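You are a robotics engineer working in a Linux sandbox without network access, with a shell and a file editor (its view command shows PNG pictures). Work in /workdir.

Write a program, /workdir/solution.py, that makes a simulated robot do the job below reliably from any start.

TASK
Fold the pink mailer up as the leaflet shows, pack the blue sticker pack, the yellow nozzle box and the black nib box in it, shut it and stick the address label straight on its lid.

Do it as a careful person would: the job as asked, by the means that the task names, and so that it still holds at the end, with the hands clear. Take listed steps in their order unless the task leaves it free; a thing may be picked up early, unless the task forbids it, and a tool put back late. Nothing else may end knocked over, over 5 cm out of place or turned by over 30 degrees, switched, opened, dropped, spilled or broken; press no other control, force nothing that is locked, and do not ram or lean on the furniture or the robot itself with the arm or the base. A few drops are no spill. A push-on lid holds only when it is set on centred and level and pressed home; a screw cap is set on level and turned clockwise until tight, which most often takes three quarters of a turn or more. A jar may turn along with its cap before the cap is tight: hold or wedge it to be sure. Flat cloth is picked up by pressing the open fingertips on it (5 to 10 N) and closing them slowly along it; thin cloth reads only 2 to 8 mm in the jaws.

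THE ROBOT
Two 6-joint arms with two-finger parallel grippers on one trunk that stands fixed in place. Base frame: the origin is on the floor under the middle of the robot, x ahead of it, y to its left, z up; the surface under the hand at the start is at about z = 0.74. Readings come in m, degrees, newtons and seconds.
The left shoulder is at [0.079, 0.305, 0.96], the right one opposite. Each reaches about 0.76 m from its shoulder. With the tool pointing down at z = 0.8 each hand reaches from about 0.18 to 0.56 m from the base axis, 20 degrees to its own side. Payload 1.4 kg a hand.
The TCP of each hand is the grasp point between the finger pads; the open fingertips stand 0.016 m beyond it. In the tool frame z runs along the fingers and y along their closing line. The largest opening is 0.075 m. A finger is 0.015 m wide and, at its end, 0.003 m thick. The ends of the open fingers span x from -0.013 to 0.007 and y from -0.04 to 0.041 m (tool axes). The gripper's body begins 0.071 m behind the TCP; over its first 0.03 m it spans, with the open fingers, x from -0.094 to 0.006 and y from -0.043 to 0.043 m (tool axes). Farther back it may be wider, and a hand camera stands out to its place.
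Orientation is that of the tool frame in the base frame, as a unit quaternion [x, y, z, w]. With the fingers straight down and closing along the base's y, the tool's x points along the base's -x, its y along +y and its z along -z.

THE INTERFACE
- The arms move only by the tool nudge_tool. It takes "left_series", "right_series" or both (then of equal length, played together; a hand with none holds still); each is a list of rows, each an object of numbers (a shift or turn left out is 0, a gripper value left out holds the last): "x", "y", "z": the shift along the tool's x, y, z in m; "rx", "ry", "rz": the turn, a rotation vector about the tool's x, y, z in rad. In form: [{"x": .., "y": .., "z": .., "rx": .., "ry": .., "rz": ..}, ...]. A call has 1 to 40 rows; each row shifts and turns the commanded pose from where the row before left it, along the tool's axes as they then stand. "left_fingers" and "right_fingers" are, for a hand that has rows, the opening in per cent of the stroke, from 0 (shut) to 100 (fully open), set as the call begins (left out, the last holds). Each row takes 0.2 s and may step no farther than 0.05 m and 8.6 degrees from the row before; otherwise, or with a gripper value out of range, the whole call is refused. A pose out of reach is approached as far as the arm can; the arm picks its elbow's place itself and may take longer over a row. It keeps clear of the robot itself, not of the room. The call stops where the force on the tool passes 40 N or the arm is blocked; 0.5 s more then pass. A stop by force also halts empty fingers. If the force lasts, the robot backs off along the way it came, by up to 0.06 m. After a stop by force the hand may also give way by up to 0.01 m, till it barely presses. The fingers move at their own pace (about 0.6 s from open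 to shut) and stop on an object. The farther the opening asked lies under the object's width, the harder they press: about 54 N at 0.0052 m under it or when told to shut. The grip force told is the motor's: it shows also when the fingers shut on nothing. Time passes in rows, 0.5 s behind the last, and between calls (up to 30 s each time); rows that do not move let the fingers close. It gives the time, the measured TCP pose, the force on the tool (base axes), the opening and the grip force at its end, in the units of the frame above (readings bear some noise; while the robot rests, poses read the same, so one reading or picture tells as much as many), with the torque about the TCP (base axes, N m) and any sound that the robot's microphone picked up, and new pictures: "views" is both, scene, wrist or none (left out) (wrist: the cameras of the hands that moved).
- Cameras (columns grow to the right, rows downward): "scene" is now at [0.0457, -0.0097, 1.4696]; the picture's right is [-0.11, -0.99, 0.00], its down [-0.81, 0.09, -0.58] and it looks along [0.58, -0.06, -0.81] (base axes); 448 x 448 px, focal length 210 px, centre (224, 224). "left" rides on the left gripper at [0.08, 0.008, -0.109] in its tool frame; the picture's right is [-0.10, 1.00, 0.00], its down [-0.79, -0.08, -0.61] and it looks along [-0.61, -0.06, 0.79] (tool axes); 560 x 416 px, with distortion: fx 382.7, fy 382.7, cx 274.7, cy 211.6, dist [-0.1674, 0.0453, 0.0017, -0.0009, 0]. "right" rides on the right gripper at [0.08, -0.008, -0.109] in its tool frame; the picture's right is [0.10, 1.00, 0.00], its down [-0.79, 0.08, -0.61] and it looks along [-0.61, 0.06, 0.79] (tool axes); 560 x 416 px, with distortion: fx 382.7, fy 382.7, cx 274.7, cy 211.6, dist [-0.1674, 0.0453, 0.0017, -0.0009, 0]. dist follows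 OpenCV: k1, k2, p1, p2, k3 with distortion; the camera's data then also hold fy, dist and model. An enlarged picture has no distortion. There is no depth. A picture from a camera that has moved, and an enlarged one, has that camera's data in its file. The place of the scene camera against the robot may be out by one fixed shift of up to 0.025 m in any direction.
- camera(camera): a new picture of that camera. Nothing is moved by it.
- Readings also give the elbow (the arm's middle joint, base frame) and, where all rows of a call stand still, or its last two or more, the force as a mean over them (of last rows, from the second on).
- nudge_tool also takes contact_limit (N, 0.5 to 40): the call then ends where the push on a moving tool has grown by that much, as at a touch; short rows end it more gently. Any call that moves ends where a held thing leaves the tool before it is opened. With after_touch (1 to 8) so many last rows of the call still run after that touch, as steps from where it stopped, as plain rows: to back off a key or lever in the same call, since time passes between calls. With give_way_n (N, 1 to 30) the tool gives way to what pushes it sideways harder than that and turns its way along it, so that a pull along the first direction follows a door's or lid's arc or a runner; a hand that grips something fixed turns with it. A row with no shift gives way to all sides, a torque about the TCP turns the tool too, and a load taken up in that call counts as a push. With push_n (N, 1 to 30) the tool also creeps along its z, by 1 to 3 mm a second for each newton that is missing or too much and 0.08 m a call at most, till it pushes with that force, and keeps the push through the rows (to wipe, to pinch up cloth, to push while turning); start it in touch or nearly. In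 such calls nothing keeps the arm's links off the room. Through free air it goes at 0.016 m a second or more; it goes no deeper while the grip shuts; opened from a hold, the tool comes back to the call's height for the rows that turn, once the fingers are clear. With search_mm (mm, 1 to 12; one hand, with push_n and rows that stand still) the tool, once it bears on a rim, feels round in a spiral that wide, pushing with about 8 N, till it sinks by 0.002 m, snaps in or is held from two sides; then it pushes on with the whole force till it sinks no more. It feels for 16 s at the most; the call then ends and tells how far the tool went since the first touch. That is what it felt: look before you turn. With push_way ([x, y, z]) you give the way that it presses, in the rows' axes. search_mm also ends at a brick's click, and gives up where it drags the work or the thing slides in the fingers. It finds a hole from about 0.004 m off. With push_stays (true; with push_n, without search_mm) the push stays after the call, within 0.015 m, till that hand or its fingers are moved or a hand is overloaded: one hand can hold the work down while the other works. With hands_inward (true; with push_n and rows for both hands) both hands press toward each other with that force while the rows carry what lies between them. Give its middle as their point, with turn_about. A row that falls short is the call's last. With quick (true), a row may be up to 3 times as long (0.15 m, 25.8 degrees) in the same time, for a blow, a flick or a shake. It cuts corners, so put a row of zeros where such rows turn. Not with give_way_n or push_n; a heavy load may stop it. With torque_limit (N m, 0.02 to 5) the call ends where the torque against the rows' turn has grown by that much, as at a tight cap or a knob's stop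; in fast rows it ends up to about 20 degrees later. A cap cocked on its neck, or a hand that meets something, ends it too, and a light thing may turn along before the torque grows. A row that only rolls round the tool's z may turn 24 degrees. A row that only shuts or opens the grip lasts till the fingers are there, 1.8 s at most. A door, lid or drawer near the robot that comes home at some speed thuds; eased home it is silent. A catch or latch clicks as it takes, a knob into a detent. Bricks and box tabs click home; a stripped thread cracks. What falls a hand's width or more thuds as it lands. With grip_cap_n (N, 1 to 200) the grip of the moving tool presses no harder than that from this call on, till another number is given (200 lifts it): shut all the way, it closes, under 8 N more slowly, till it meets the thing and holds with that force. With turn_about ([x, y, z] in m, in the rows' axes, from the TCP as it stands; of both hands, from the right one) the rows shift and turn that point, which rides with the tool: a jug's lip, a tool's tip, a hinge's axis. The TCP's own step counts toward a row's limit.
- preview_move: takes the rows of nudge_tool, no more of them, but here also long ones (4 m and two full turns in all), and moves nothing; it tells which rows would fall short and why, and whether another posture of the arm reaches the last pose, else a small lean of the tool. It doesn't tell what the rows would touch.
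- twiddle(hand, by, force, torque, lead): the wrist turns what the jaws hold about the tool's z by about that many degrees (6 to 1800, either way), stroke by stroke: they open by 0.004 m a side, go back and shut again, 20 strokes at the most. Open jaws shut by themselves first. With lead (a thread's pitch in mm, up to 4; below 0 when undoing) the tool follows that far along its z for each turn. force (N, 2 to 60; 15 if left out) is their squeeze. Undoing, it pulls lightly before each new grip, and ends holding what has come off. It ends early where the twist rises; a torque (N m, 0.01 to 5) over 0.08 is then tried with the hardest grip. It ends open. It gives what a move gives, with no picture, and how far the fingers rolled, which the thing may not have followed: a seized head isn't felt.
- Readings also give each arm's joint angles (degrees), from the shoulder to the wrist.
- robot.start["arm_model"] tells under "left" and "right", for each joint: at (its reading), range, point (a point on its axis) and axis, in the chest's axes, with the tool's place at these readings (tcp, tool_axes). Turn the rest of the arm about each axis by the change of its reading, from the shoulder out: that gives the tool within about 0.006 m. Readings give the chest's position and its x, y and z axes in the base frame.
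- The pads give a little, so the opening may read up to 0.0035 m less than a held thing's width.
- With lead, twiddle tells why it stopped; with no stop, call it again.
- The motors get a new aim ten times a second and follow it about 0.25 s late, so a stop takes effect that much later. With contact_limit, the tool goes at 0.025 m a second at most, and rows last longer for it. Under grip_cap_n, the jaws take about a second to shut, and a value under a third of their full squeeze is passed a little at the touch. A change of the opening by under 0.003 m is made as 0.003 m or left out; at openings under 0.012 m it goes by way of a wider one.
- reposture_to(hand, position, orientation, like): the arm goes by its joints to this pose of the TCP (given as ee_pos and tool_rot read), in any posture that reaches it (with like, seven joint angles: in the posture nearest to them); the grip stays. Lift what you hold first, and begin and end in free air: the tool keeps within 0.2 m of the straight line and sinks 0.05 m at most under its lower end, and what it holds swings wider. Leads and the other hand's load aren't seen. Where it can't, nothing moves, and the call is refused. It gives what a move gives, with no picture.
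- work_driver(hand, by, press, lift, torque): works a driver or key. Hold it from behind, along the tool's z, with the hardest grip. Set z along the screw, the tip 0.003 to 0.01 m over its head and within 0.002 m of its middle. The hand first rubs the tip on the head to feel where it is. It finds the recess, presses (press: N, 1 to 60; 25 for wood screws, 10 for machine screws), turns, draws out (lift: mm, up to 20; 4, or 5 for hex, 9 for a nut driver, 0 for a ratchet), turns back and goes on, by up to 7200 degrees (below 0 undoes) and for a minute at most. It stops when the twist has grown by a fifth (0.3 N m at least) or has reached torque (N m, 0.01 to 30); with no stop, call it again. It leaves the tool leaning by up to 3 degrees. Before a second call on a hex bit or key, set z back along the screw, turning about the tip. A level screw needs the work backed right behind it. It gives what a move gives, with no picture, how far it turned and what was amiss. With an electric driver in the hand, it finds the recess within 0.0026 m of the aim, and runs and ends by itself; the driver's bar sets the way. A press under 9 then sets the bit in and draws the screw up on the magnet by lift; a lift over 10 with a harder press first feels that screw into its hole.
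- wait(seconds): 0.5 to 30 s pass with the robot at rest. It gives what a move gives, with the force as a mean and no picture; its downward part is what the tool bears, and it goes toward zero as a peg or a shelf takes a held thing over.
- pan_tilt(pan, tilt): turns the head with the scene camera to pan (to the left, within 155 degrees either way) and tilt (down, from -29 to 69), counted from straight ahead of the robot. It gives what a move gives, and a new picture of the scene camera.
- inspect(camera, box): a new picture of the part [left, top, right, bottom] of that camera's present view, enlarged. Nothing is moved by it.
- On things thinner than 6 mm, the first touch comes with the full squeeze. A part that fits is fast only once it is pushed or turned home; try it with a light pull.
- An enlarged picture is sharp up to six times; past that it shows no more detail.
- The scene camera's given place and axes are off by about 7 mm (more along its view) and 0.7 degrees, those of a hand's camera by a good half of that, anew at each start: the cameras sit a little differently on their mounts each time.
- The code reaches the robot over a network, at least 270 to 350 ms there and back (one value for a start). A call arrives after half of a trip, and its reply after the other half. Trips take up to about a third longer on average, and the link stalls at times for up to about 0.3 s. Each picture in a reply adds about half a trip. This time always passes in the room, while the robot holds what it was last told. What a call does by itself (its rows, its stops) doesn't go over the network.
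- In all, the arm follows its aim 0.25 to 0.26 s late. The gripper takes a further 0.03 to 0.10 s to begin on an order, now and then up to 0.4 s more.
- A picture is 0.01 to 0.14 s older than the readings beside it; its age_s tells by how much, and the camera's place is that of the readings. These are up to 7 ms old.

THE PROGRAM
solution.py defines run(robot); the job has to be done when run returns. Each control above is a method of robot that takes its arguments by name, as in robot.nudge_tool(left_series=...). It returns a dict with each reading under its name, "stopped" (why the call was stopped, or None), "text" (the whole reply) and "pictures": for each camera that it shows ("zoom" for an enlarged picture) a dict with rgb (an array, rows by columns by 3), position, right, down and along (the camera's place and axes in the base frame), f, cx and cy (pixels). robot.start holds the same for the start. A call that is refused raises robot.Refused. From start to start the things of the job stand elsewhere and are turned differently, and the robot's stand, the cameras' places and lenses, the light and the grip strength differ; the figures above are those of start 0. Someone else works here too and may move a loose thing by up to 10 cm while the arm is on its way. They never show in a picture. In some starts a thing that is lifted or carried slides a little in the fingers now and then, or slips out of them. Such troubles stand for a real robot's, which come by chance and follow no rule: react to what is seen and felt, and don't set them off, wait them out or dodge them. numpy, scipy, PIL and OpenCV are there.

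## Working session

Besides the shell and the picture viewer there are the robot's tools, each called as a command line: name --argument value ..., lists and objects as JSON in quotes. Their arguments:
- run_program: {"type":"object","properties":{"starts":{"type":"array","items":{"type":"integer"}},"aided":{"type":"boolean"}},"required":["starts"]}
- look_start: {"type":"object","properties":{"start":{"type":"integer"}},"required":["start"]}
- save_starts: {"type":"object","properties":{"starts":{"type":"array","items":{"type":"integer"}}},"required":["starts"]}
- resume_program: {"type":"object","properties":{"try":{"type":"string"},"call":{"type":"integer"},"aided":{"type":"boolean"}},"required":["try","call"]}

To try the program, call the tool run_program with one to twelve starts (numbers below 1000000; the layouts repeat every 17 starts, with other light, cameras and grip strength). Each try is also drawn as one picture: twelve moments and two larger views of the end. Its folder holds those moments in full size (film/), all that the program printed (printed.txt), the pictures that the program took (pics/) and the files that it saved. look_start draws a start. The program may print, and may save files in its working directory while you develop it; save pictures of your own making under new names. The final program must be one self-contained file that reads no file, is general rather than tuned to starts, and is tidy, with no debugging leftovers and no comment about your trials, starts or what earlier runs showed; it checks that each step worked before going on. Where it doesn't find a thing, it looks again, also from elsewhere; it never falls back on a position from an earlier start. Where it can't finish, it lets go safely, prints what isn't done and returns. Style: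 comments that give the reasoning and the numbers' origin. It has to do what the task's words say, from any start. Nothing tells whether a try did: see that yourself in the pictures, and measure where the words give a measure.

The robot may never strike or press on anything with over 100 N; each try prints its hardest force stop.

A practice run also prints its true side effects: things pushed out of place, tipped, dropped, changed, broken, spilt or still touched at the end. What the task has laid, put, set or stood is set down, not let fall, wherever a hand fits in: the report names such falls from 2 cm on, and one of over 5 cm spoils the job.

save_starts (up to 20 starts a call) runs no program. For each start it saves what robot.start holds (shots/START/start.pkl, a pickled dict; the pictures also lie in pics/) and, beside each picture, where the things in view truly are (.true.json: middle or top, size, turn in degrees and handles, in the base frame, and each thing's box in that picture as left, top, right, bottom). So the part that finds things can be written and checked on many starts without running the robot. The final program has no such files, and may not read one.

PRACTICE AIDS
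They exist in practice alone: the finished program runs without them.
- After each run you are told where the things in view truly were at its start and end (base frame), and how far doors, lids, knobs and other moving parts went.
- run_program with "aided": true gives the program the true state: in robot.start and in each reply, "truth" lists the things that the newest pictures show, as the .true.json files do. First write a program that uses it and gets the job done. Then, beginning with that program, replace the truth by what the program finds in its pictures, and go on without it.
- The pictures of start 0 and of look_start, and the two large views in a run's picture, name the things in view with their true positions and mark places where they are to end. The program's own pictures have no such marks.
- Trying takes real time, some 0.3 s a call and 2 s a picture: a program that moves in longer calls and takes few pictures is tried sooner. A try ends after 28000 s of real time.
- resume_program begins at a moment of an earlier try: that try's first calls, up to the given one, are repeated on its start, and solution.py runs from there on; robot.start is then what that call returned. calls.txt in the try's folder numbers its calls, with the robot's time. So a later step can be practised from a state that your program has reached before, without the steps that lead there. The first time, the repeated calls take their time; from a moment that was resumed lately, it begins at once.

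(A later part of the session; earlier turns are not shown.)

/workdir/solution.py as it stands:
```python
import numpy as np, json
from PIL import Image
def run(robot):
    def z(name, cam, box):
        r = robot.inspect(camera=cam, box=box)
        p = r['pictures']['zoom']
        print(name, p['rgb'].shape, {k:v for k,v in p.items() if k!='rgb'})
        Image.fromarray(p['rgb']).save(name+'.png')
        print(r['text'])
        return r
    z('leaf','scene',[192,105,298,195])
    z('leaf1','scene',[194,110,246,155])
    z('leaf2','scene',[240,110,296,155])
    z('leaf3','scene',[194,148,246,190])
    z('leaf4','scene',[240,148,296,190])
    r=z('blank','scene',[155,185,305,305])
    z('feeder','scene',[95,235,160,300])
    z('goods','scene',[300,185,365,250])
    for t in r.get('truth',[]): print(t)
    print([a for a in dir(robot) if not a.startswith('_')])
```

```bash
cd /workdir; ls -R runs/002_start5 | head -60; cat runs/002_start5/calls.txt; head -c 1500 runs/002_start5/printed.txt; python3 -c "
from PIL import Image
import glob
d='runs/002_start5/'
import os
fs=[glob.glob(d+'**/'+n+'.png',recursive=True)[0] for n in ['leaf1','leaf2','leaf3','leaf4']]
ims=[Image.open(f) for f in fs]
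print([i.size for i in ims])
im=Image.new('RGB',(1800,1500))
for i,a in enumerate(ims): im.paste(a.resize((a.width*2,a.height*2),Image.LANCZOS),(900*(i%2),760*(i//2)))
im.save('pics/leaf.png')
"
```

```text
runs/002_start5:
blank.png
calls.txt
feeder.png
film
film.png
goods.png
leaf.png
leaf1.png
leaf2.png
leaf3.png
leaf4.png
pics
printed.txt
solution.py

runs/002_start5/film:
00_0s.png
01_0s.png
02_0s.png
03_0s.png
04_0s.png
05_0s.png
06_5s.png
07_5s.png
08_5s.png
09_5s.png
10_5s.png
11_5s.png

runs/002_start5/pics:
000_left.json
000_left.png
000_right.json
000_right.png
000_scene.json
000_scene.png
001_zoom.json
001_zoom.png
002_zoom.json
002_zoom.png
003_zoom.json
003_zoom.png
004_zoom.json
004_zoom.png
005_zoom.json
005_zoom.png
006_zoom.json
006_zoom.png
007_zoom.json
007_zoom.png
008_zoom.json
008_zoom.png
1 0.2 s inspect
2 0.8 s inspect
3 1.4 s inspect
4 2.0 s inspect
5 2.6 s inspect
6 3.2 s inspect
7 3.8 s inspect
8 4.4 s inspect
leaf (448, 448, 3) {'position': array([ 0.0451, -0.0075,  1.4688]), 'right': array([-0.0817, -0.9967,  0.    ]), 'down': array([-0.8142,  0.0667, -0.5768]), 'along': array([ 0.5748, -0.0471, -0.8169]), 'f': 890.4, 'cx': 135.2, 'cy': 536.8, 'age_s': 0.128}
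4.23 times; it has an f, cx and cy of its own
leaf1 (448, 448, 3) {'position': array([ 0.0451, -0.0075,  1.4688]), 'right': array([-0.0817, -0.9967,  0.    ]), 'down': array([-0.8142,  0.0668, -0.5768]), 'along': array([ 0.5748, -0.0471, -0.8169]), 'f': 1815.1, 'cx': 258.5, 'cy': 1012.3, 'age_s': 0.127}
8.61 times; it has an f, cx and cy of its own
leaf2 (448, 448, 3) {'position': array([ 0.0451, -0.0075,  1.4688]), 'right': array([-0.0817, -0.9967,  0.    ]), 'down': array([-0.8142,  0.0668, -0.5768]), 'along': array([ 0.5748, -0.0471, -0.8169]), 'f': 1685.5, 'cx': -128.0, 'cy': 956.0, 'age_s': 0.102}
8.00 times; it has an f, cx and cy of its own
leaf3 (448, 448, 3) {'position': array([ 0.0451, -0.0075,  1.4688]), 'right': array([-0.0817, -0.9967,  0.    ]), 'down': array([-0.8142,  0.0668, -0.5768]), 'along': array([ 0.5748, -0.0471, -0.8169]), 'f': 1815.1, 'cx': 258.5, 'cy': 697.8, 'age_s': 0.101}
8.61 times; it has an f, cx and cy of its own
leaf4 (448, 448, 3) {'position': array([ 0.0451, -0.0075,  1.4688]), 'right': array([-0.0817, -0.9967,  0.    ]), 'down': array([-0.8142,  0.0668, -0.5768]), 'along': array([ 0.5748, -0.0471, -0.8169]), 'f': 1685.5, 'cx': -128.0, 'cy': 664.0, 'age_s': 0.109}
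8.00 times; it has an f, [(448, 448), (448, 448), (448, 448), (448, 448)]
```

View /workdir/pics/leaf.png

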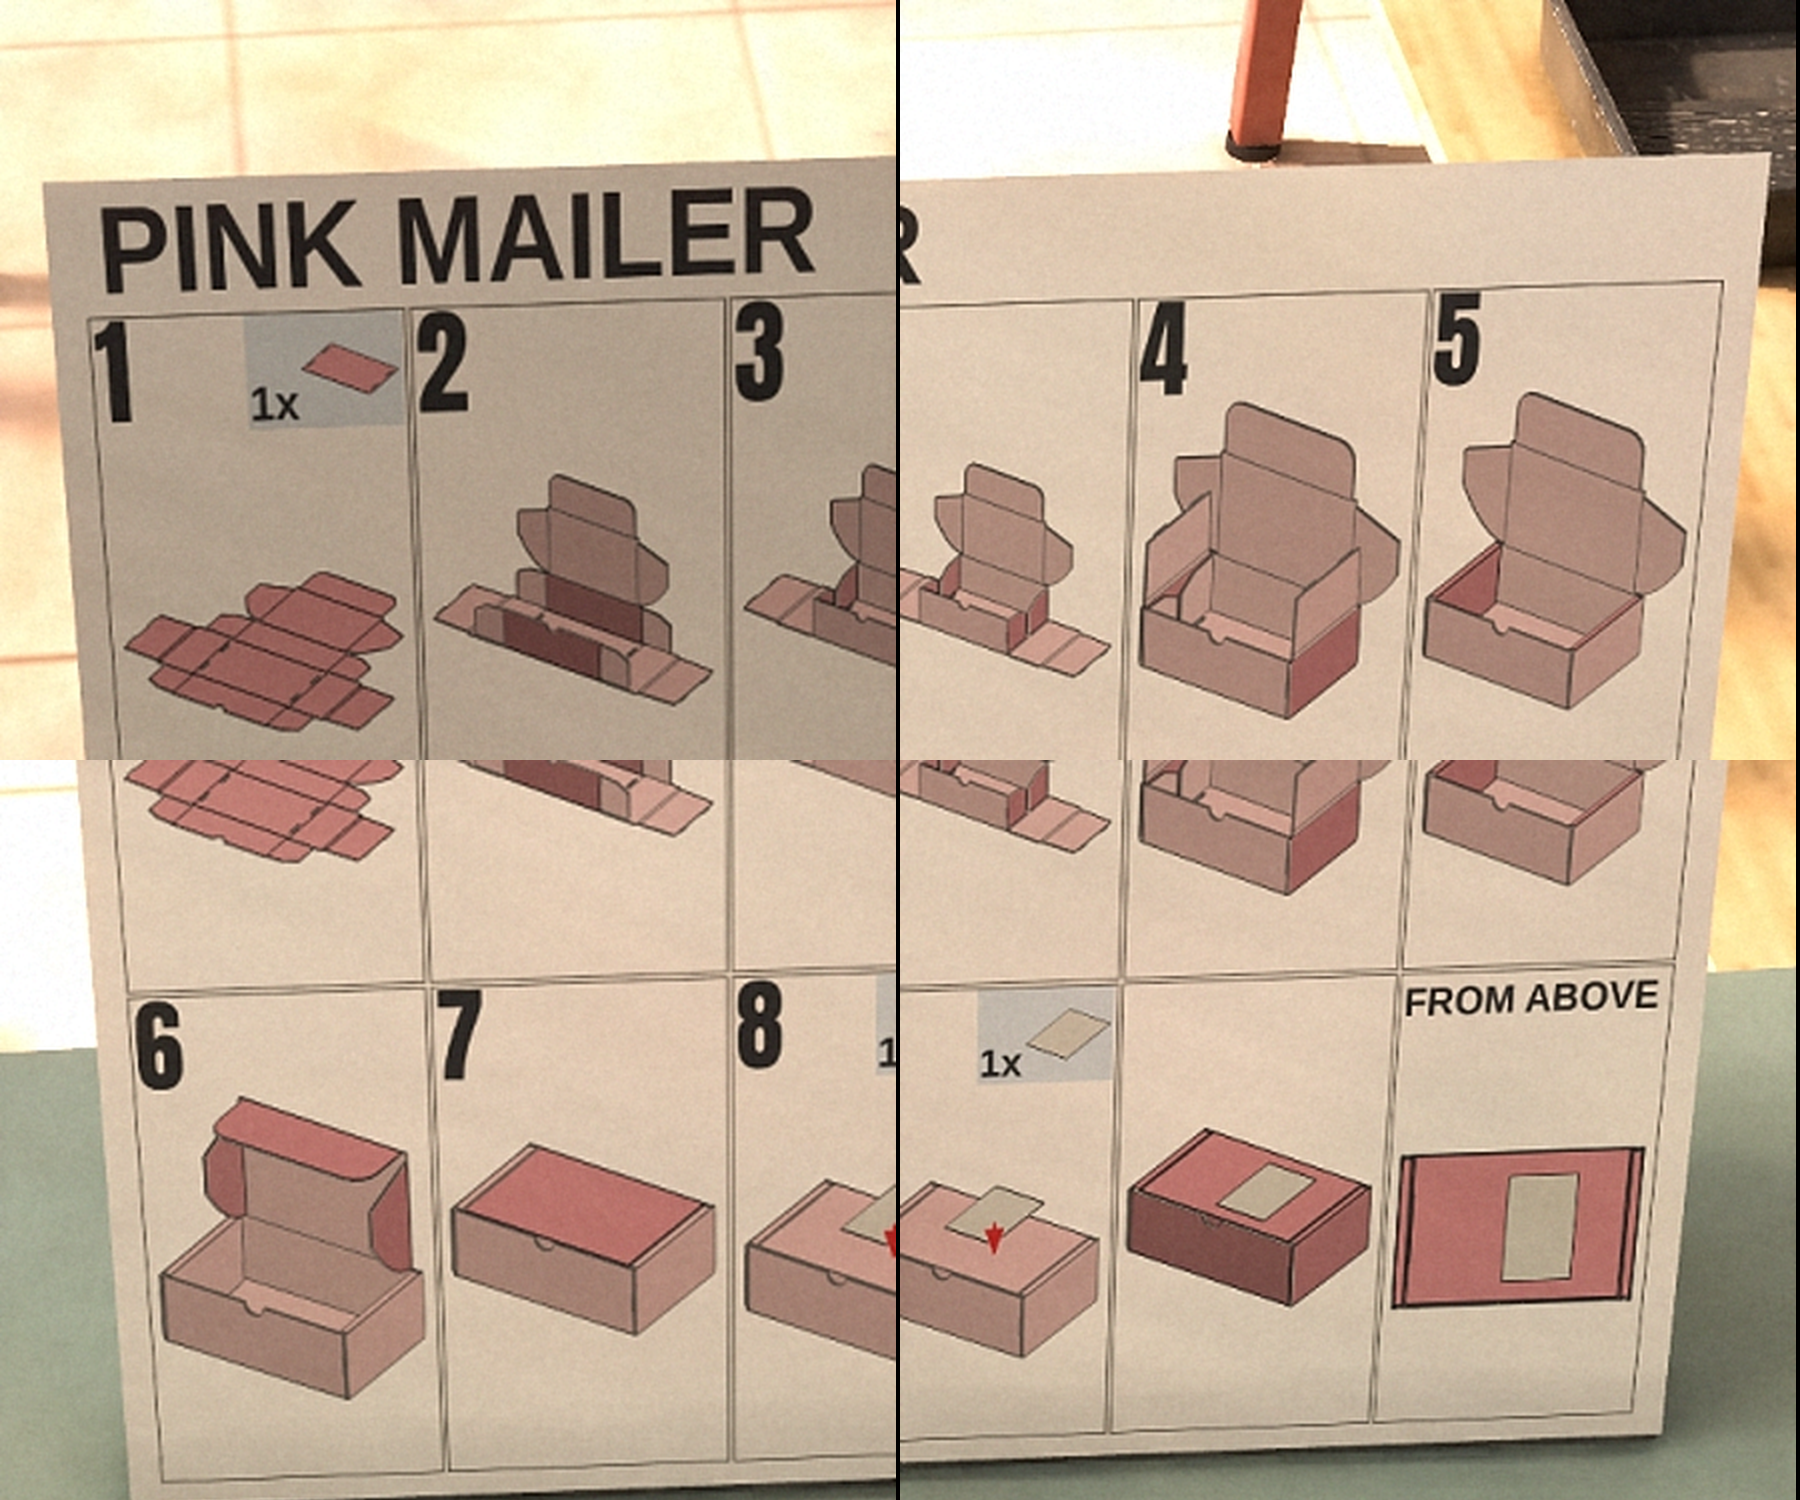

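```bash
cd /workdir; python3 -c "
from PIL import Image
d='runs/002_start5/'
im=Image.new('RGB',(1792,896))
im.paste(Image.open(d+'blank.png').resize((896,896),Image.LANCZOS),(0,0))
im.paste(Image.open(d+'feeder.png'),(896,0))
im.paste(Image.open(d+'goods.png'),(896,448))
im.save('pics/a.png')
"; python3 -c "
from PIL import Image
import glob
for f in sorted(glob.glob('/workdir/runs/002_start5/film/*'))[:1]+['/workdir/runs/002_start5/film.png']: print(f,Image.open(f).size)"
```

```text
/workdir/runs/002_start5/film/00_0s.png (640, 400)
/workdir/runs/002_start5/film.png (1280, 1000)
```

View /workdir/pics/a.png

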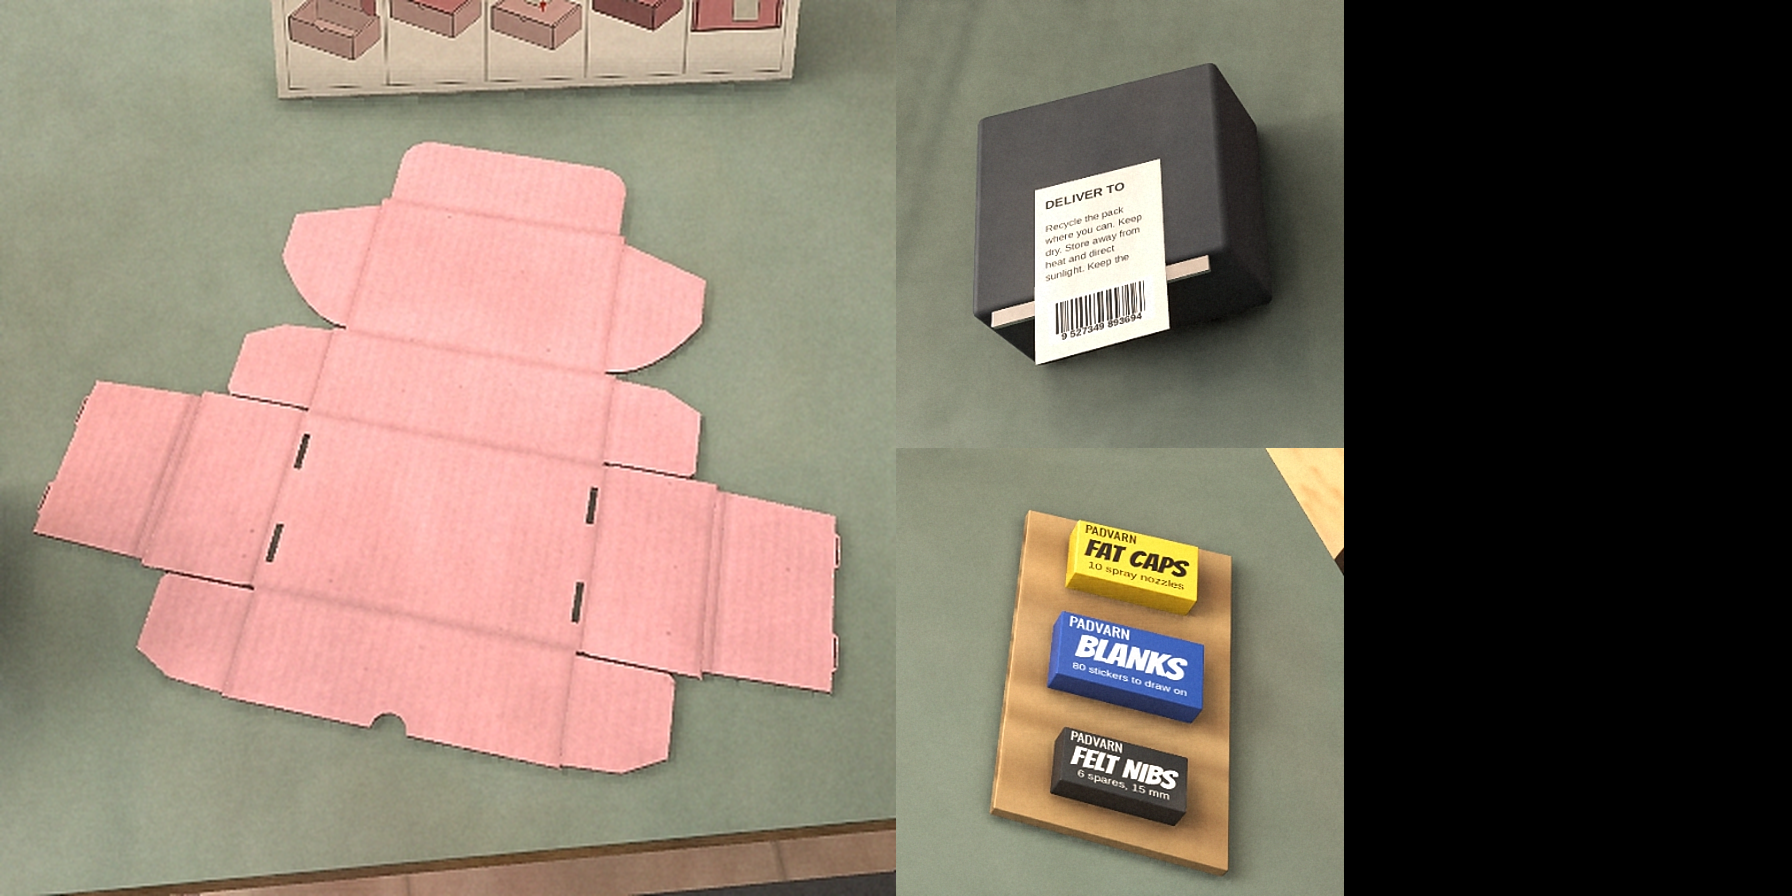

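View /workdir/runs/002_start5/film.png

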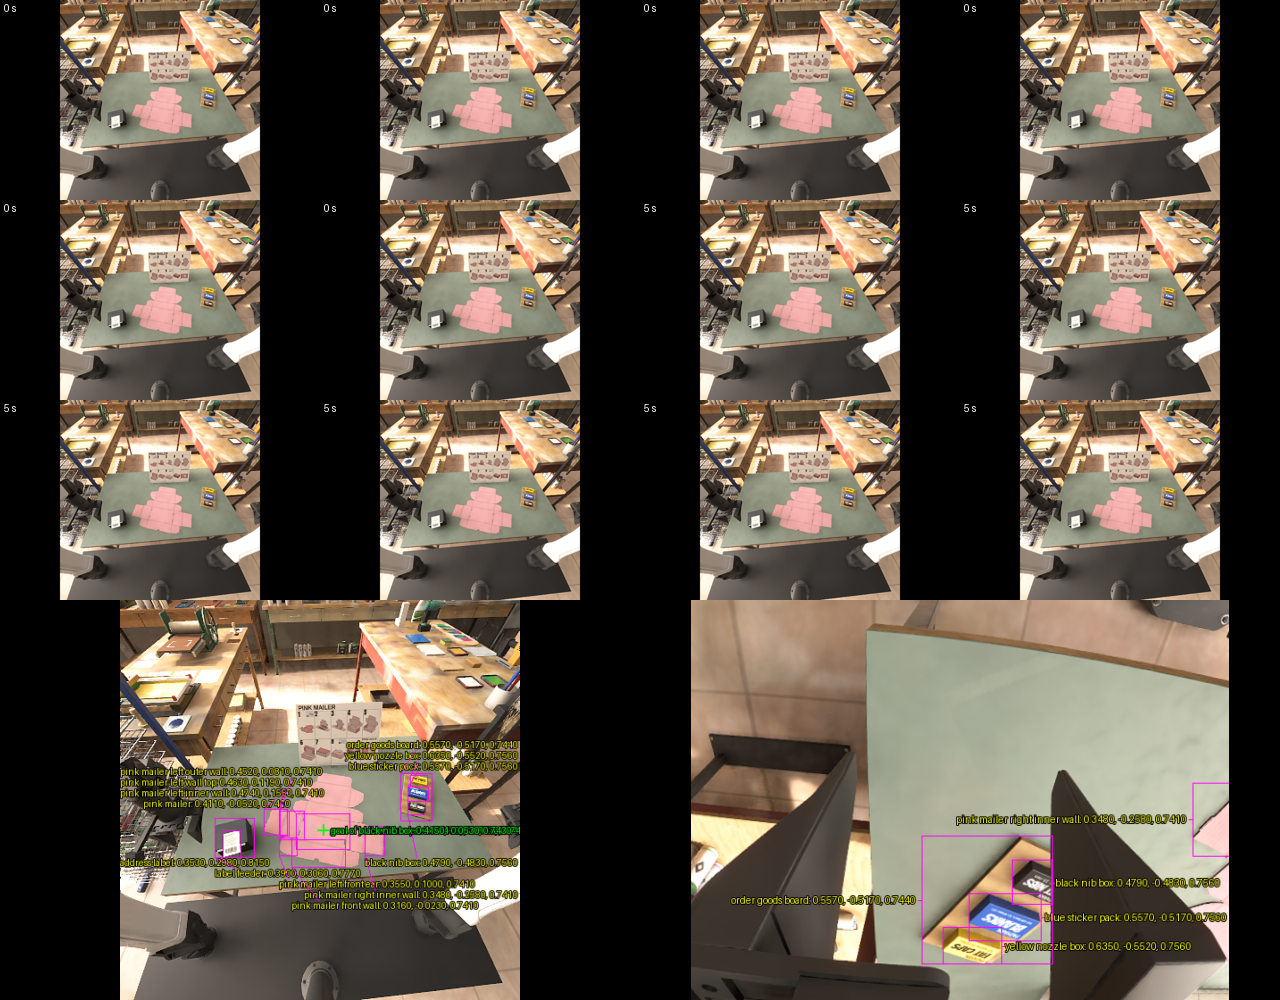

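```bash
cd /workdir; cat > geo.py <<'EOF'
import json, numpy as np, collections
P=collections.defaultdict(list)
for s in range(17):
    seen={}
    for c in ['scene','left','right']:
        for t in json.load(open(f'shots/{s}/pics/000_{c}.true.json'))['things']:
            seen[t['name']]=t
    m=seen['pink mailer']; c=np.array(m['centre'])
    # refine yaw from axis
    a=np.radians(m['yaw'])
    u=np.array([np.cos(a),np.sin(a)]); v=np.array([-u[1],u[0]])
    f=lambda p: np.array([(np.array(p)-c)[:2]@u,(np.array(p)-c)[:2]@v,p[2]-0.74])*1000
    for n,t in seen.items():
        if 'pivot' in t:
            P[n].append(np.r_[f(t['centre']),f(t['pivot']),f(t['handles'][0]) if 'handles' in t else [0,0,0], np.array(t['axis'][:2])@u, np.array(t['axis'][:2])@v, t['shut_open'], t['now']])
        if n=='pink mailer inside': P[n].append(f(t['top']))
    if 'label feeder' in seen and 'address label' in seen:
        a=np.radians(seen['label feeder']['yaw']); u=np.array([np.cos(a),np.sin(a)]); v=np.array([-u[1],u[0]])
        d=(np.array(seen['address label']['centre'])-np.array(seen['label feeder']['centre']))
        P['label'].append([d[:2]@u*1000,d[:2]@v*1000,d[2]*1000])
np.set_printoptions(precision=1,suppress=True,linewidth=200)
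for n in sorted(P): print(f'{n:32s}',len(P[n]),np.mean(P[n],0))
EOF
python3 geo.py
python3 -c "
import pickle
for s in range(17):
    d=pickle.load(open(f'shots/{s}/start.pkl','rb'))
    print(s,d['left_ee_pos'],d['left_tool_rot'],d['right_ee_pos'],d['right_tool_rot'],d['head pan, tilt'],d['chest position'],d['pictures']['scene']['f'],d['pictures']['scene']['position'],d['pictures']['left']['f'],d['pictures']['right']['f'])
"
```

```text
label                            9 [ -0.1 -38.2  38. ]
pink mailer back wall            8 [ 0.1 99.6  1.  -0.  64.1  1.   0.   0.   0.   1.   0.  90.   0.   0. ]
pink mailer front wall           13 [  0.1 -99.2   1.    0.3 -64.    1.    0.    0.    0.   -1.   -0.   90.    0.    0. ]
pink mailer inside               17 [0.2 4.  3. ]
pink mailer left back ear        7 [-128.9   98.2    1.   -99.8  100.2    1.  -151.8   94.2    1.    -0.     1.    90.     0.     0. ]
pink mailer left front ear       17 [-128.7  -98.1    1.  -100.  -100.1    1.  -151.8  -94.1    1.     0.     1.    90.     0.     0. ]
pink mailer left inner wall      12 [-216.1    0.1    1.  -181.     0.1    1.  -243.2    0.     1.     0.     1.    90.     0.     0. ]
pink mailer left lid wing        1 [-116.9  198.3    1.   -90.   196.3    1.  -143.9  211.5    1.     0.     1.    90.     0.     0. ]
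pink mailer left outer wall      14 [-138.9   -0.1    1.  -103.3   -0.1    1.     0.     0.     0.     0.     1.    90.     0.     0. ]
pink mailer left wall top        14 [-177.7    0.     1.  -174.3   -0.     1.     0.     0.     0.    -0.     1.    90.     0.     0. ]
pink mailer lid                  1 [  1.7 197.6   1.    0.7 135.3   1.    0.    0.    0.    1.   -0.   90.    0.    0. ]
pink mailer right back ear       5 [129.   97.8   1.  100.3 100.    1.  152.3  93.9   1.   -0.   -1.   90.    0.    0. ]
pink mailer right front ear      10 [ 128.8  -98.2    1.   100.  -100.3    1.   152.   -94.2    1.    -0.    -1.    90.     0.     0. ]
pink mailer right inner wall     11 [216.2  -0.6   1.  181.   -0.2   1.  243.3  -0.6   1.   -0.   -1.   90.    0.    0. ]
pink mailer right lid wing       3 [119.7 197.5   1.   93.1 195.4   1.  147.1 210.3   1.   -0.   -1.   90.    0.    0. ]
pink mailer right outer wall     11 [139.1   0.1   1.  103.2   0.1   1.    0.    0.    0.   -0.   -1.   90.    0.    0. ]
pink mailer right wall top       12 [177.9  -0.3   1.  174.4  -0.2   1.    0.    0.    0.   -0.   -1.   90.    0.    0. ]
0 [0.3064, 0.3788, 0.9549] [-0.001, 1.0, 0.004, -0.002] [0.3077, -0.2479, 1.0017] [-0.001, 1.0, 0.002, 0.001] [-6.0, 54.3] [0.0001, 0.0, 0.96] 209.5 [ 0.0457 -0.0097  1.4696] 382.7 382.7
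1 [0.259, 0.0865, 1.0096] [0.002, 1.0, -0.002, 0.0] [0.2995, -0.1472, 1.0105] [0.0, 1.0, 0.001, -0.001] [3.4, 61.0] [0.0001, 0.0001, 0.96] 181.3 [0.0354 0.0049 1.4593] 382.7 382.7
2 [0.2728, -0.0193, 0.9567] [0.002, 1.0, -0.001, 0.001] [0.2765, -0.282, 0.9897] [0.0, 1.0, 0.002, 0.0] [-8.0, 63.3] [0.0001, -0.0002, 0.96] 222.9 [ 0.0309 -0.0108  1.4562] 382.7 382.7
3 [0.2739, -0.0082, 0.9565] [0.001, 1.0, 0.0, 0.002] [0.1876, -0.5264, 0.9948] [0.001, 1.0, -0.004, -0.002] [-3.7, 62.3] [0.0001, -0.0001, 0.9601] 199.5 [ 0.0333 -0.0051  1.4576] 382.7 382.7
4 [0.27, 0.0462, 0.9566] [0.001, 1.0, -0.001, 0.003] [0.274, -0.5806, 0.9576] [0.001, 1.0, -0.004, 0.0] [-3.5, 55.4] [-0.0, -0.0, 0.96] 216.0 [ 0.0443 -0.0056  1.4678] 382.7 382.7
5 [0.3086, 0.3695, 0.9548] [-0.001, 1.0, 0.003, -0.002] [0.2154, -0.6199, 0.9577] [0.002, 1.0, -0.005, -0.002] [-4.7, 54.8] [0.0001, 0.0, 0.96] 210.7 [ 0.0451 -0.0075  1.4688] 382.7 382.7
6 [0.2719, -0.0376, 0.9567] [0.002, 1.0, -0.003, 0.003] [0.3074, -0.4406, 0.9566] [0.003, 1.0, 0.0, 0.002] [-17.9, 61.5] [-0.0, 0.0, 0.9599] 211.9 [ 0.0308 -0.0249  1.4587] 382.7 382.7
7 [0.3063, 0.3774, 0.9551] [-0.002, 1.0, 0.003, -0.002] [0.2558, -0.3003, 0.9564] [-0.001, 1.0, 0.001, -0.001] [-9.3, 52.3] [0.0, 0.0001, 0.96] 181.5 [ 0.0479 -0.0154  1.4728] 382.7 382.7
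8 [0.2717, 0.0309, 0.9564] [0.002, 1.0, 0.002, 0.002] [0.2282, -0.6102, 0.9572] [0.002, 1.0, -0.004, -0.001] [-9.0, 51.5] [-0.0, -0.0, 0.9602] 221.6 [ 0.0491 -0.0151  1.4742] 382.7 382.7
9 [0.3024, 0.3876, 0.9781] [0.0, 1.0, 0.003, -0.004] [0.2383, -0.6067, 0.9572] [0.001, 1.0, -0.004, -0.002] [-3.7, 62.1] [-0.0, 0.0001, 0.96] 231.8 [ 0.0336 -0.0051  1.4578] 382.7 382.7
10 [0.2668, 0.0602, 1.0051] [0.002, 1.0, 0.001, 0.001] [0.2961, -0.2608, 1.009] [0.0, 1.0, 0.001, -0.001] [-3.9, 51.5] [0.0, -0.0001, 0.9599] 190.9 [ 0.0499 -0.0065  1.4741] 382.7 382.7
11 [0.317, 0.105, 0.9569] [0.002, 1.0, -0.003, 0.0] [0.3402, -0.2004, 0.9567] [0.0, 1.0, 0.002, 0.0] [0.3, 51.1] [-0.0002, 0.0, 0.96] 186.8 [5.0800e-02 5.0000e-04 1.4749e+00] 382.7 382.7
12 [0.2938, 0.4083, 0.9552] [-0.001, 1.0, 0.003, -0.001] [0.2658, -0.5872, 0.957] [0.002, 1.0, -0.004, 0.0] [-1.3, 56.5] [-0.0002, -0.0001, 0.9601] 184.2 [ 0.0428 -0.0021  1.466 ] 382.7 382.7
13 [0.295, 0.4068, 0.9545] [-0.001, 1.0, 0.004, -0.001] [0.2981, -0.2582, 0.9567] [0.0, 1.0, 0.002, -0.001] [-3.9, 54.0] [-0.0, -0.0001, 0.96] 191.8 [ 0.0463 -0.0064  1.4699] 382.7 382.7
14 [0.2862, 0.4236, 0.9546] [-0.002, 1.0, 0.004, 0.001] [0.2845, -0.5723, 0.9574] [0.001, 1.0, -0.005, -0.001] [2.4, 48.7] [0.0, -0.0, 0.96] 169.1 [0.054  0.0041 1.479 ] 382.7 382.7
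15 [0.3116, 0.3608, 0.9524] [-0.001, 1.0, 0.003, -0.003] [0.1712, -0.5372, 0.9886] [0.002, 1.0, -0.002, 0.0] [-11.8, 56.4] [0.0, -0.0001, 0.9601] 218.3 [ 0.0411 -0.0182  1.4662] 382.7 382.7
16 [0.315, 0.347, 0.9537] [-0.002, 1.0, 0.003, -0.001] [0.158, -0.544, 0.9816] [0.0, 1.0, -0.004, -0.002] [-11.5, 50.1] [0.0, 0.0001, 0.96] 189.6 [ 0.0502 -0.0196  1.4765] 382.7 382.7
```

```bash
cd /workdir
mkdir -p dev; cat > dev/lib0.py <<'EOF'
import numpy as np, json, time
from PIL import Image
from scipy.spatial.transform import Rotation as Rot
np.set_printoptions(precision=4, suppress=True, linewidth=200)
DOWN = np.array([[-1.,0,0],[0,1,0],[0,0,-1]])
def rz(d): return Rot.from_euler('z',d,degrees=True).as_matrix()
def rv(ax,d): 
    ax=np.array(ax,float); return Rot.from_rotvec(ax/np.linalg.norm(ax)*np.radians(d)).as_matrix()
class Bot:
    def __init__(s, robot):
        s.r=robot; s.last=robot.start; s.cmd={}
        for h in ('left','right'): s.cmd[h]=s.pose(h)
    def pose(s,h):
        return np.array(s.last[h+'_ee_pos']), Rot.from_quat(s.last[h+'_tool_rot']).as_matrix()
    def rows(s,h,way,n):
        p,R=s.cmd[h]; out=[]
        for q,Q in way:
            d=R.T@(q-p); w=Rot.from_matrix(R.T@Q).as_rotvec()
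            out.append(dict(x=d[0],y=d[1],z=d[2],rx=w[0],ry=w[1],rz=w[2])); p,R=q,Q
        return [{k:float(v) for k,v in r.items()} for r in out]
    def line(s,h,q,Q,n):
        p,R=s.cmd[h]; w=Rot.from_matrix(R.T@Q).as_rotvec()
        return [(p+(q-p)*i/n, R@Rot.from_rotvec(w*i/n).as_matrix()) for i in range(1,n+1)]
    def go(s,step=0.03,hold=0,fing={},**kw):
        tg={h:kw.pop(h) for h in ('left','right') if h in kw}
        n=1
        for h,(q,Q) in tg.items():
            p,R=s.cmd[h]
            n=max(n,int(np.ceil(np.linalg.norm(np.array(q)-p)/step)),int(np.ceil(np.degrees(Rot.from_matrix(R.T@Q).magnitude())/8)))
        ways={h:s.line(h,np.array(q,float),Q,n)+[(np.array(q,float),Q)]*hold for h,(q,Q) in tg.items()}
        return s.play(ways,fing,**kw)
    def play(s,ways,fing={},**kw):
        n=len(next(iter(ways.values())))
        for a in range(0,n,40):
            args=dict(kw)
            for h,w in ways.items():
                args[h+'_series']=s.rows(h,w[a:a+40],0); s.cmd[h]=w[a:a+40][-1]
                if h in fing: args[h+'_fingers']=fing[h]
            s.last=s.r.nudge_tool(**args)
            if s.last['stopped']: print('STOPPED',s.last['stopped']); break
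        return s.last
    def rep(s,h,tag=''):
        p,R=s.pose(h); q,Q=s.cmd[h]
        print(f"{tag} t={s.last['t']} {h} p={p} err_mm={np.round((p-q)*1000,1)} rot={np.round(np.degrees(Rot.from_matrix(R@Q.T).as_rotvec()),1)} F={s.last[h+'_force']} gap={s.last[h+'_finger_gap']} q={s.last[h+'_joint angles']}")
    def proj(s,pic,P):
        d=np.array(P)-pic['position']; z=d@pic['along']
        return np.array([pic['cx']+pic['f']*(d@pic['right'])/z, pic['cy']+pic['f']*(d@pic['down'])/z])
    def zoom(s,P,half,name=None):
        sc=s.r.start['pictures']['scene'] if not hasattr(s,'scene') else s.scene
        c=s.proj(sc,P); w=half*sc['f']/((np.array(P)-sc['position'])@sc['along'])
        box=[int(max(0,c[0]-w)),int(max(0,c[1]-w)),int(min(448,c[0]+w)),int(min(448,c[1]+w))]
        r=s.r.inspect(camera='scene',box=box)
        if name: Image.fromarray(r['pictures']['zoom']['rgb']).save(name+'.png')
        return r
def angles(r):
    return {t['name'][12:]:t['now'] for t in r.get('truth',[]) if 'now' in t}
def thing(r,n):
    for t in r.get('truth',[]):
        if t['name']==n: return t
EOF
cat > dev/e1.py <<'EOF'
def run(robot):
    b=Bot(robot)
    # command semantics
    for i in range(3):
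        b.go(left=b.cmd['left']); b.rep('left','zero')
    print(b.last['text']); print(b.last.keys())
    b.go(left=([0.33,0.12,0.95],DOWN)); b.rep('left','a')
    for i in range(3):
        b.go(left=b.cmd['left']); b.rep('left','zero')
    b.go(left=([0.33,0.12,0.85],DOWN)); b.rep('left','down')
    b.go(left=([0.33,0.12,0.95],DOWN)); b.rep('left','up')
    b.go(left=([0.40,0.12,0.95],DOWN)); b.rep('left','fw')
    b.go(left=([0.33,0.12,0.95],DOWN)); b.rep('left','bk')
    # show gripper: pointing to -y, horizontal
    def R(z,y):
        z=np.array(z,float);z/=np.linalg.norm(z);y=np.array(y,float);y-=z*(y@z);y/=np.linalg.norm(y)
        return np.c_[np.cross(y,z),y,z]
    P=np.array([0.40,-0.08,1.0])
    al=robot.start['pictures']['scene']['along']
    d=P-robot.start['pictures']['scene']['position']; d/=np.linalg.norm(d)
    z=np.array([0,-1,0.]); z-=d*(z@d)
    for nm,y in (('top',np.cross(d,z)),('side',d)):
        Q=R(z,y)
        if Q[:,0]@(-d+[1,0,0])<0: Q=R(z,-y)
        b.go(left=(P,Q),fing={'left':100}); b.rep('left',nm)
        r=b.zoom(P-Q[:,2]*0.07,0.14,nm+'_open'); print(r.keys())
        b.go(left=(P,Q),fing={'left':0},hold=3); b.rep('left',nm)
        b.zoom(P-Q[:,2]*0.07,0.14,nm+'_shut')
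        b.zoom(P-Q[:,2]*0.03,0.07,nm+'_shutz')
    r=robot.camera(camera='left'); print(r['text']); print(r.get('truth'))
EOF
cat > mk.sh <<'EOF'
#!/bin/bash
cat "$@" > /workdir/solution.py
python3 -m py_compile /workdir/solution.py
EOF
chmod +x mk.sh; ./mk.sh dev/lib0.py dev/e1.py
```

```text
(no output)
```

run_program --starts '[5]' --aided true

```text
start 5: the program ran to its end; ended at 28 s after 22 calls; force stops 0; side effects: none; picture: runs/003_start5/film.png
truly, at the start (base frame, m): pink mailer middle [0.411, -0.052, 0.741], turned -107.0 degrees; blue sticker pack middle [0.557, -0.517, 0.756], turned -114.0 degrees; pink mailer inside top [0.415, -0.053, 0.743], turned -107.0 degrees; yellow nozzle box middle [0.635, -0.552, 0.756], turned -114.0 degrees; black nib box middle [0.479, -0.483, 0.756], turned -114.0 degrees; address label middle [0.353, 0.298, 0.815], turned -78.0 degrees; label feeder middle [0.39, 0.306, 0.777], turned -78.0 degrees; pink mailer left inner wall middle [0.474, 0.155, 0.741], turned to 0.0 degrees (shut 90.0, open 0.0); pink mailer left front ear middle [0.355, 0.1, 0.741], turned to -0.0 degrees (shut 90.0, open 0.0); pink mailer left wall top middle [0.463, 0.119, 0.741], turned to 0.0 degrees (shut 90.0, open 0.0); pink mailer left outer wall middle [0.452, 0.081, 0.741], turned to 0.0 degrees (shut 90.0, open 0.0); order goods board middle [0.557, -0.517, 0.744], turned -114.0 degrees; pink mailer right inner wall middle [0.348, -0.258, 0.741], turned to 0.0 degrees (shut 90.0, open 0.0); pink mailer front wall middle [0.316, -0.023, 0.741], turned to 0.0 degrees (shut 90.0, open 0.0)
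truly, at the end (base frame, m): pink mailer middle [0.411, -0.052, 0.741], turned -107.0 degrees; blue sticker pack middle [0.557, -0.517, 0.756], turned -114.0 degrees; pink mailer inside top [0.415, -0.053, 0.743], turned -107.0 degrees; yellow nozzle box middle [0.635, -0.552, 0.756], turned -114.0 degrees; black nib box middle [0.479, -0.483, 0.756], turned -114.0 degrees; address label middle [0.353, 0.298, 0.815], turned -78.0 degrees; pink mailer front wall middle [0.316, -0.023, 0.741], turned to 0.0 degrees (shut 90.0, open 0.0); pink mailer back wall middle [0.506, -0.081, 0.741], turned to -0.0 degrees (shut 90.0, open 0.0); pink mailer left outer wall middle [0.452, 0.081, 0.741], turned to 0.0 degrees (shut 90.0, open 0.0); pink mailer right outer wall middle [0.371, -0.185, 0.741], turned to 0.0 degrees (shut 90.0, open 0.0); pink mailer left front ear middle [0.355, 0.1, 0.741], turned to -0.0 degrees (shut 90.0, open 0.0); pink mailer right front ear middle [0.28, -0.146, 0.741], turned to -0.0 degrees (shut 90.0, open 0.0); pink mailer left back ear middle [0.543, 0.043, 0.741], turned to 0.0 degrees (shut 90.0, open 0.0); pink mailer right back ear middle [0.468, -0.203, 0.741], turned to 0.0 degrees (shut 90.0, open 0.0); pink mailer left wall top middle [0.463, 0.119, 0.741], turned to 0.0 degrees (shut 90.0, open 0.0); pink mailer right wall top middle [0.359, -0.222, 0.741], turned to 0.0 degrees (shut 90.0, open 0.0)
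truly, parts that move: pink mailer left inner wall turns from 90 (shut) to 0 (open) degrees: 0 at the start, 0 to 0 on the way, 0 at the end; pink mailer left front ear turns from 90 (shut) to 0 (open) degrees: -0 at the start, -0 to -0 on the way, -0 at the end; pink mailer left wall top turns from 90 (shut) to 0 (open) degrees: 0 at the start, 0 to 0 on the way, 0 at the end; pink mailer left outer wall turns from 90 (shut) to 0 (open) degrees: 0 at the start, 0 to 0 on the way, 0 at the end; pink mailer right inner wall turns from 90 (shut) to 0 (open) degrees: 0 at the start, 0 to 0 on the way, 0 at the end; pink mailer front wall turns from 90 (shut) to 0 (open) degrees: 0 at the start, 0 to 0 on the way, 0 at the end; pink mailer left back ear turns from 90 (shut) to 0 (open) degrees: 0 at the start, 0 to 0 on the way, 0 at the end; pink mailer back wall turns from 90 (shut) to 0 (open) degrees: -0 at the start, -0 to -0 on the way, -0 at the end
.101], 'yaw': -107.0}, {'name': 'yellow nozzle box', 'centre': [0.635, -0.552, 0.756], 'size': [0.075, 0.048, 0.016], 'yaw': -114.0, 'tilt': 0, 'foot_top_z': [0.748, 0.764]}, {'name': 'black nib box', 'centre': [0.479, -0.483, 0.756], 'size': [0.07, 0.04, 0.016], 'yaw': -114.0, 'tilt': 0, 'foot_top_z': [0.748, 0.764]}, {'name': 'address label', 'centre': [0.353, 0.298, 0.815], 'size': [0.06, 0.09, 0.0], 'yaw': -78.0, 'tilt': 0, 'foot_top_z': [0.814, 0.816]}, {'name': 'pink mailer front wall', 'centre': [0.316, -0.023, 0.741], 'moves': 'turns', 'axis': [0.29, 0.96, 0.0], 'pivot': [0.35, -0.033, 0.741], 'now': 0.0, 'shut_open': [90.0, 0.0]}, {'name': 'pink mailer back wall', 'centre': [0.506, -0.081, 0.741], 'moves': 'turns', 'axis': [-0.29, -0.96, 0.0], 'pivot': [0.472, -0.07, 0.741], 'now': -0.0, 'shut_open': [90.0, 0.0]},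 {'name': 'pink mailer left outer wall', 'centre': [0.452, 0.081, 0.741], 'moves': 'turns', 'axis': [0.96, -0.29, 0.0], 'pivot': [0.441, 0.047, 0.741], 'now': 0.0, 'shut_open': [90.0, 0.0]}, {'name': 'pink mailer right outer wall', 'centre': [0.371, -0.185, 0.741], 'moves': 'turns', 'axis': [-0.96, 0.29, 0.0], 'pivot': [0.381, -0.15, 0.741], 'now': 0.0, 'shut_open': [90.0, 0.0]}, {'name': 'pink mailer left front ear', 'centre': [0.355, 0.1, 0.741], 'handles': [[0.365, 0.121, 0.741]], 'moves': 'turns', 'axis': [0.96, -0.29, 0.0], 'pivot': [0.344, 0.073, 0.741], 'now': -0.0, 'shut_open': [90.0, 0.0]}, {'name': 'pink mailer right front ear', 'centre': [0.28, -0.146, 0.741], 'handles': [[0.277, -0.169, 0.741]], 'moves': 'turns', 'axis': [-0.96, 0.29, 0.0], 'pivot': [0.286, -0.118, 0.741], 'now': -0.0, 'shut_open': [90.0, 0.0]}, {'name': 'pink mailer left back ear', 'centre': [0.543, 0.043, 0.741], 'handles': [[0.546, 0.066, 0.741]], 'moves': 'turns', 'axis': [0.96, -0.29, 0.0], 'pivot': [0.536, 0.015, 0.741], 'now': 0.0, 'shut_open': [90.0, 0.0]}, {'name': 'pink mailer right back ear', 'centre': [0.468, -0.203, 0.741], 'handles': [[0.457, -0.224, 0.741]], 'moves': 'turns', 'axis': [-0.96, 0.29, 0.0], 'pivot': [0.478, -0.176, 0.741], 'now': 0.0, 'shut_open': [90.0, 0.0]}, {'name': 'pink mailer left wall top', 'centre': [0.463, 0.119, 0.741], 'moves': 'turns', 'axis': [0.96, -0.29, 0.0], 'pivot': [0.462, 0.115, 0.741], 'now': 0.0, 'shut_open': [90.0, 0.0]}, {'name': 'pink mailer right wall top', 'centre': [0.359, -0.222, 0.741], 'moves': 'turns', 'axis': [-0.96, 0.29, 0.0], 'pivot': [0.36, -0.218, 0.741], 'now': 0.0, 'shut_open': [90.0, 0.0]}]
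```

```bash
cd /workdir; cut -c1-260 runs/003_start5/printed.txt | head -60; cat > mont.py <<'EOF'
import sys
from PIL import Image, ImageDraw
# usage: mont.py out cols size files...
out,cols,size=sys.argv[1],int(sys.argv[2]),int(sys.argv[3]); fs=sys.argv[4:]
ims=[Image.open(f).convert('RGB') for f in fs]
ims=[i.resize((size,int(size*i.height/i.width)),Image.LANCZOS) for i in ims]
H=max(i.height for i in ims); rows=(len(ims)+cols-1)//cols
im=Image.new('RGB',(size*cols,H*rows))
for k,(i,f) in enumerate(zip(ims,fs)):
    d=ImageDraw.Draw(i); n=f.split('/')[-1][:-4]; d.rectangle([0,0,6*len(n)+4,12],fill=0); d.text((2,0),n,fill=(255,255,0))
    im.paste(i,(size*(k%cols),H*(k//cols)))
im.save(out)
EOF
d=runs/003_start5; python3 mont.py pics/a.png 3 520 $d/top_*.png $d/side_*.png
```

```text
zero t=0.9 left p=[0.3085 0.3697 0.9548] err_mm=[-0.1  0.2  0. ] rot=[0. 0. 0.] F=[1.4, -0.2, 0.2] gap=0.075 q=[-13.2, 6.6, 0.0, 103.4, 70.1, 90.4, -13.1]
zero t=1.9 left p=[0.3085 0.3697 0.9548] err_mm=[-0.1  0.2  0. ] rot=[0. 0. 0.] F=[0.5, 0.0, -0.3] gap=0.075 q=[-13.2, 6.6, 0.0, 103.4, 70.1, 90.4, -13.1]
zero t=3.0 left p=[0.3085 0.3697 0.9548] err_mm=[-0.1  0.2  0. ] rot=[0. 0. 0.] F=[0.1, 0.6, 0.1] gap=0.075 q=[-13.2, 6.6, 0.0, 103.4, 70.1, 90.4, -13.1]
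t: 3.0
left_ee_pos: [0.3085, 0.3697, 0.9548]
left_tool_rot: [-0.001, 1.0, 0.003, -0.002]
left_force: [0.1, 0.6, 0.1]
left_mean force: [-0.05, 0.29, -0.08]
left_wrist_torque: [-0.02, 0.0, 0.01]
left_finger_gap: 0.075
left_gripper_force: 0.1
left_joint angles: [-13.2, 6.6, 0.0, 103.4, 70.1, 90.4, -13.1]
left_elbow: [0.1091, 0.3111, 1.222]
right_ee_pos: [0.2155, -0.62, 0.9577]
right_tool_rot: [0.002, 1.0, -0.005, -0.003]
right_force: [0.3, -0.2, 0.7]
right_mean force: [0.11, -0.17, -0.23]
right_wrist_torque: [-0.01, 0.03, -0.01]
right_finger_gap: 0.075
right_gripper_force: 0.1
right_joint angles: [-57.8, 23.0, 0.0, 81.9, 74.7, 90.5, -57.6]
right_elbow: [0.1262, -0.4041, 1.203]
left joints allow a turn about the tool's z of: [110.0, -140.0]
chest position: [0.0001, 0.0, 0.96]
chest axes: [[1.0, 0.0, 0.0], [0.0, 1.0, 0.0], [0.0, 0.0, 1.0]]
head pan, tilt: [-4.7, 54.8]
dict_keys(['stopped', 'text', 't', 'left_ee_pos', 'left_tool_rot', 'left_force', 'left_mean force', 'left_wrist_torque', 'left_finger_gap', 'left_gripper_force', 'left_joint angles', 'left_elbow', 'right_ee_pos', 'right_tool_rot', 'right_force', 'right_mean fo
a t=5.6 left p=[0.3297 0.1197 0.9488] err_mm=[-0.3 -0.3 -1.2] rot=[-0.2  0.1 -0.2] F=[-3.8, 3.2, -1.3] gap=0.075 q=[29.8, 19.9, 0.0, 88.2, 71.8, 89.8, 29.6]
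zero t=6.7 left p=[0.3299 0.1195 0.9488] err_mm=[-0.1 -0.5 -1.2] rot=[-0.3 -0.  -0.2] F=[-2.9, 1.5, -1.3] gap=0.075 q=[29.8, 19.9, 0.0, 88.2, 71.8, 89.7, 29.6]
zero t=7.7 left p=[0.3299 0.1195 0.9488] err_mm=[-0.1 -0.5 -1.2] rot=[-0.3 -0.  -0.2] F=[-3.1, 1.8, -0.6] gap=0.075 q=[29.8, 19.9, 0.0, 88.2, 71.8, 89.7, 29.6]
zero t=8.7 left p=[0.3299 0.1195 0.9488] err_mm=[-0.1 -0.5 -1.2] rot=[-0.3 -0.  -0.2] F=[-2.0, 1.0, -1.1] gap=0.075 q=[29.8, 19.9, 0.0, 88.2, 71.8, 89.7, 29.6]
down t=10.3 left p=[0.3288 0.1189 0.8495] err_mm=[-1.2 -1.1 -0.5] rot=[-0.2  0.2 -0.1] F=[0.2, 0.1, 2.3] gap=0.075 q=[30.0, 25.6, 0.0, 103.6, 50.8, 89.7, 29.8]
up t=12.0 left p=[0.33   0.1202 0.9487] err_mm=[ 0.   0.2 -1.3] rot=[-0.1  0.3  0. ] F=[-1.3, 0.2, -1.5] gap=0.075 q=[29.7, 20.2, 0.0, 87.8, 72.2, 89.8, 29.7]
fw t=13.4 left p=[0.3982 0.1211 0.9494] err_mm=[-1.8  1.1 -0.6] rot=[-0.2  0.1  0.1] F=[-7.1, 2.8, -2.4] gap=0.075 q=[25.0, 34.6, 0.0, 66.3, 79.1, 89.8, 25.1]
bk t=14.9 left p=[0.3294 0.1198 0.9495] err_mm=[-0.6 -0.2 -0.5] rot=[-0.1  0.5 -0.1] F=[4.9, -2.0, 1.2] gap=0.075 q=[29.8, 20.2, 0.0, 87.7, 72.4, 89.8, 29.7]
top t=18.4 left p=[ 0.3922 -0.0527  0.9949] err_mm=[-7.8 27.3 -5.1] rot=[11.7 -6.6 -4.2] F=[3.4, -0.6, 0.0] gap=0.075 q=[26.2, 35.1, 0.0, 109.8, -33.5, 19.0, 117.0]
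dict_keys(['stopped', 'text', '4.52 times; it has an f, cx and cy of its own', 'truth', 'pictures'])
top t=21.1 left p=[ 0.3908 -0.0523  0.9939] err_mm=[-9.2 27.7 -6.1] rot=[11.6 -6.1 -4.7] F=[1.7, -0.8, -0.6] gap=0.0 q=[26.2, 35.5, 0.0, 109.9, -34.0, 18.3, 117.5]
side t=23.8 left p=[ 0.3917 -0.051   0.9937] err_mm=[-8.3 29.  -6.3] rot=[ -0.6 -92.   -5.4] F=[2.6, -1.3, -1.3] gap=0.075 q=[26.0, 34.9, 0.0, 109.6, -30.0, 18.3, 118.0]
dict_keys(['stopped', 'text', '4.52 times; it has an f, cx and cy of its own', 'truth', 'pictures'])
side t=26.5 left p=[ 0.3915 -0.0511  0.9938] err_mm=[-8.5 28.9 -6.2] rot=[ -0.6 -92.   -5.4] F=[0.9, -1.2, -1.2] gap=0.0 q=[26.0, 34.9, 0.0, 109.6, -29.9, 18.3, 117.9]
taken
[{'name': 'pink mailer', 'centre': [0.411, -0.052, 0.741], 'size': [0.206, 0.128, 0.003], 'yaw': -107.0, 'tilt': 0, 'foot_top_z': [0.74, 0.743]}, {'name': 'blue sticker pack', 'centre': [0.557, -0.517, 0.756], 'size': [0.085, 0.052, 0.016], 'yaw': -114.0, 'til
```

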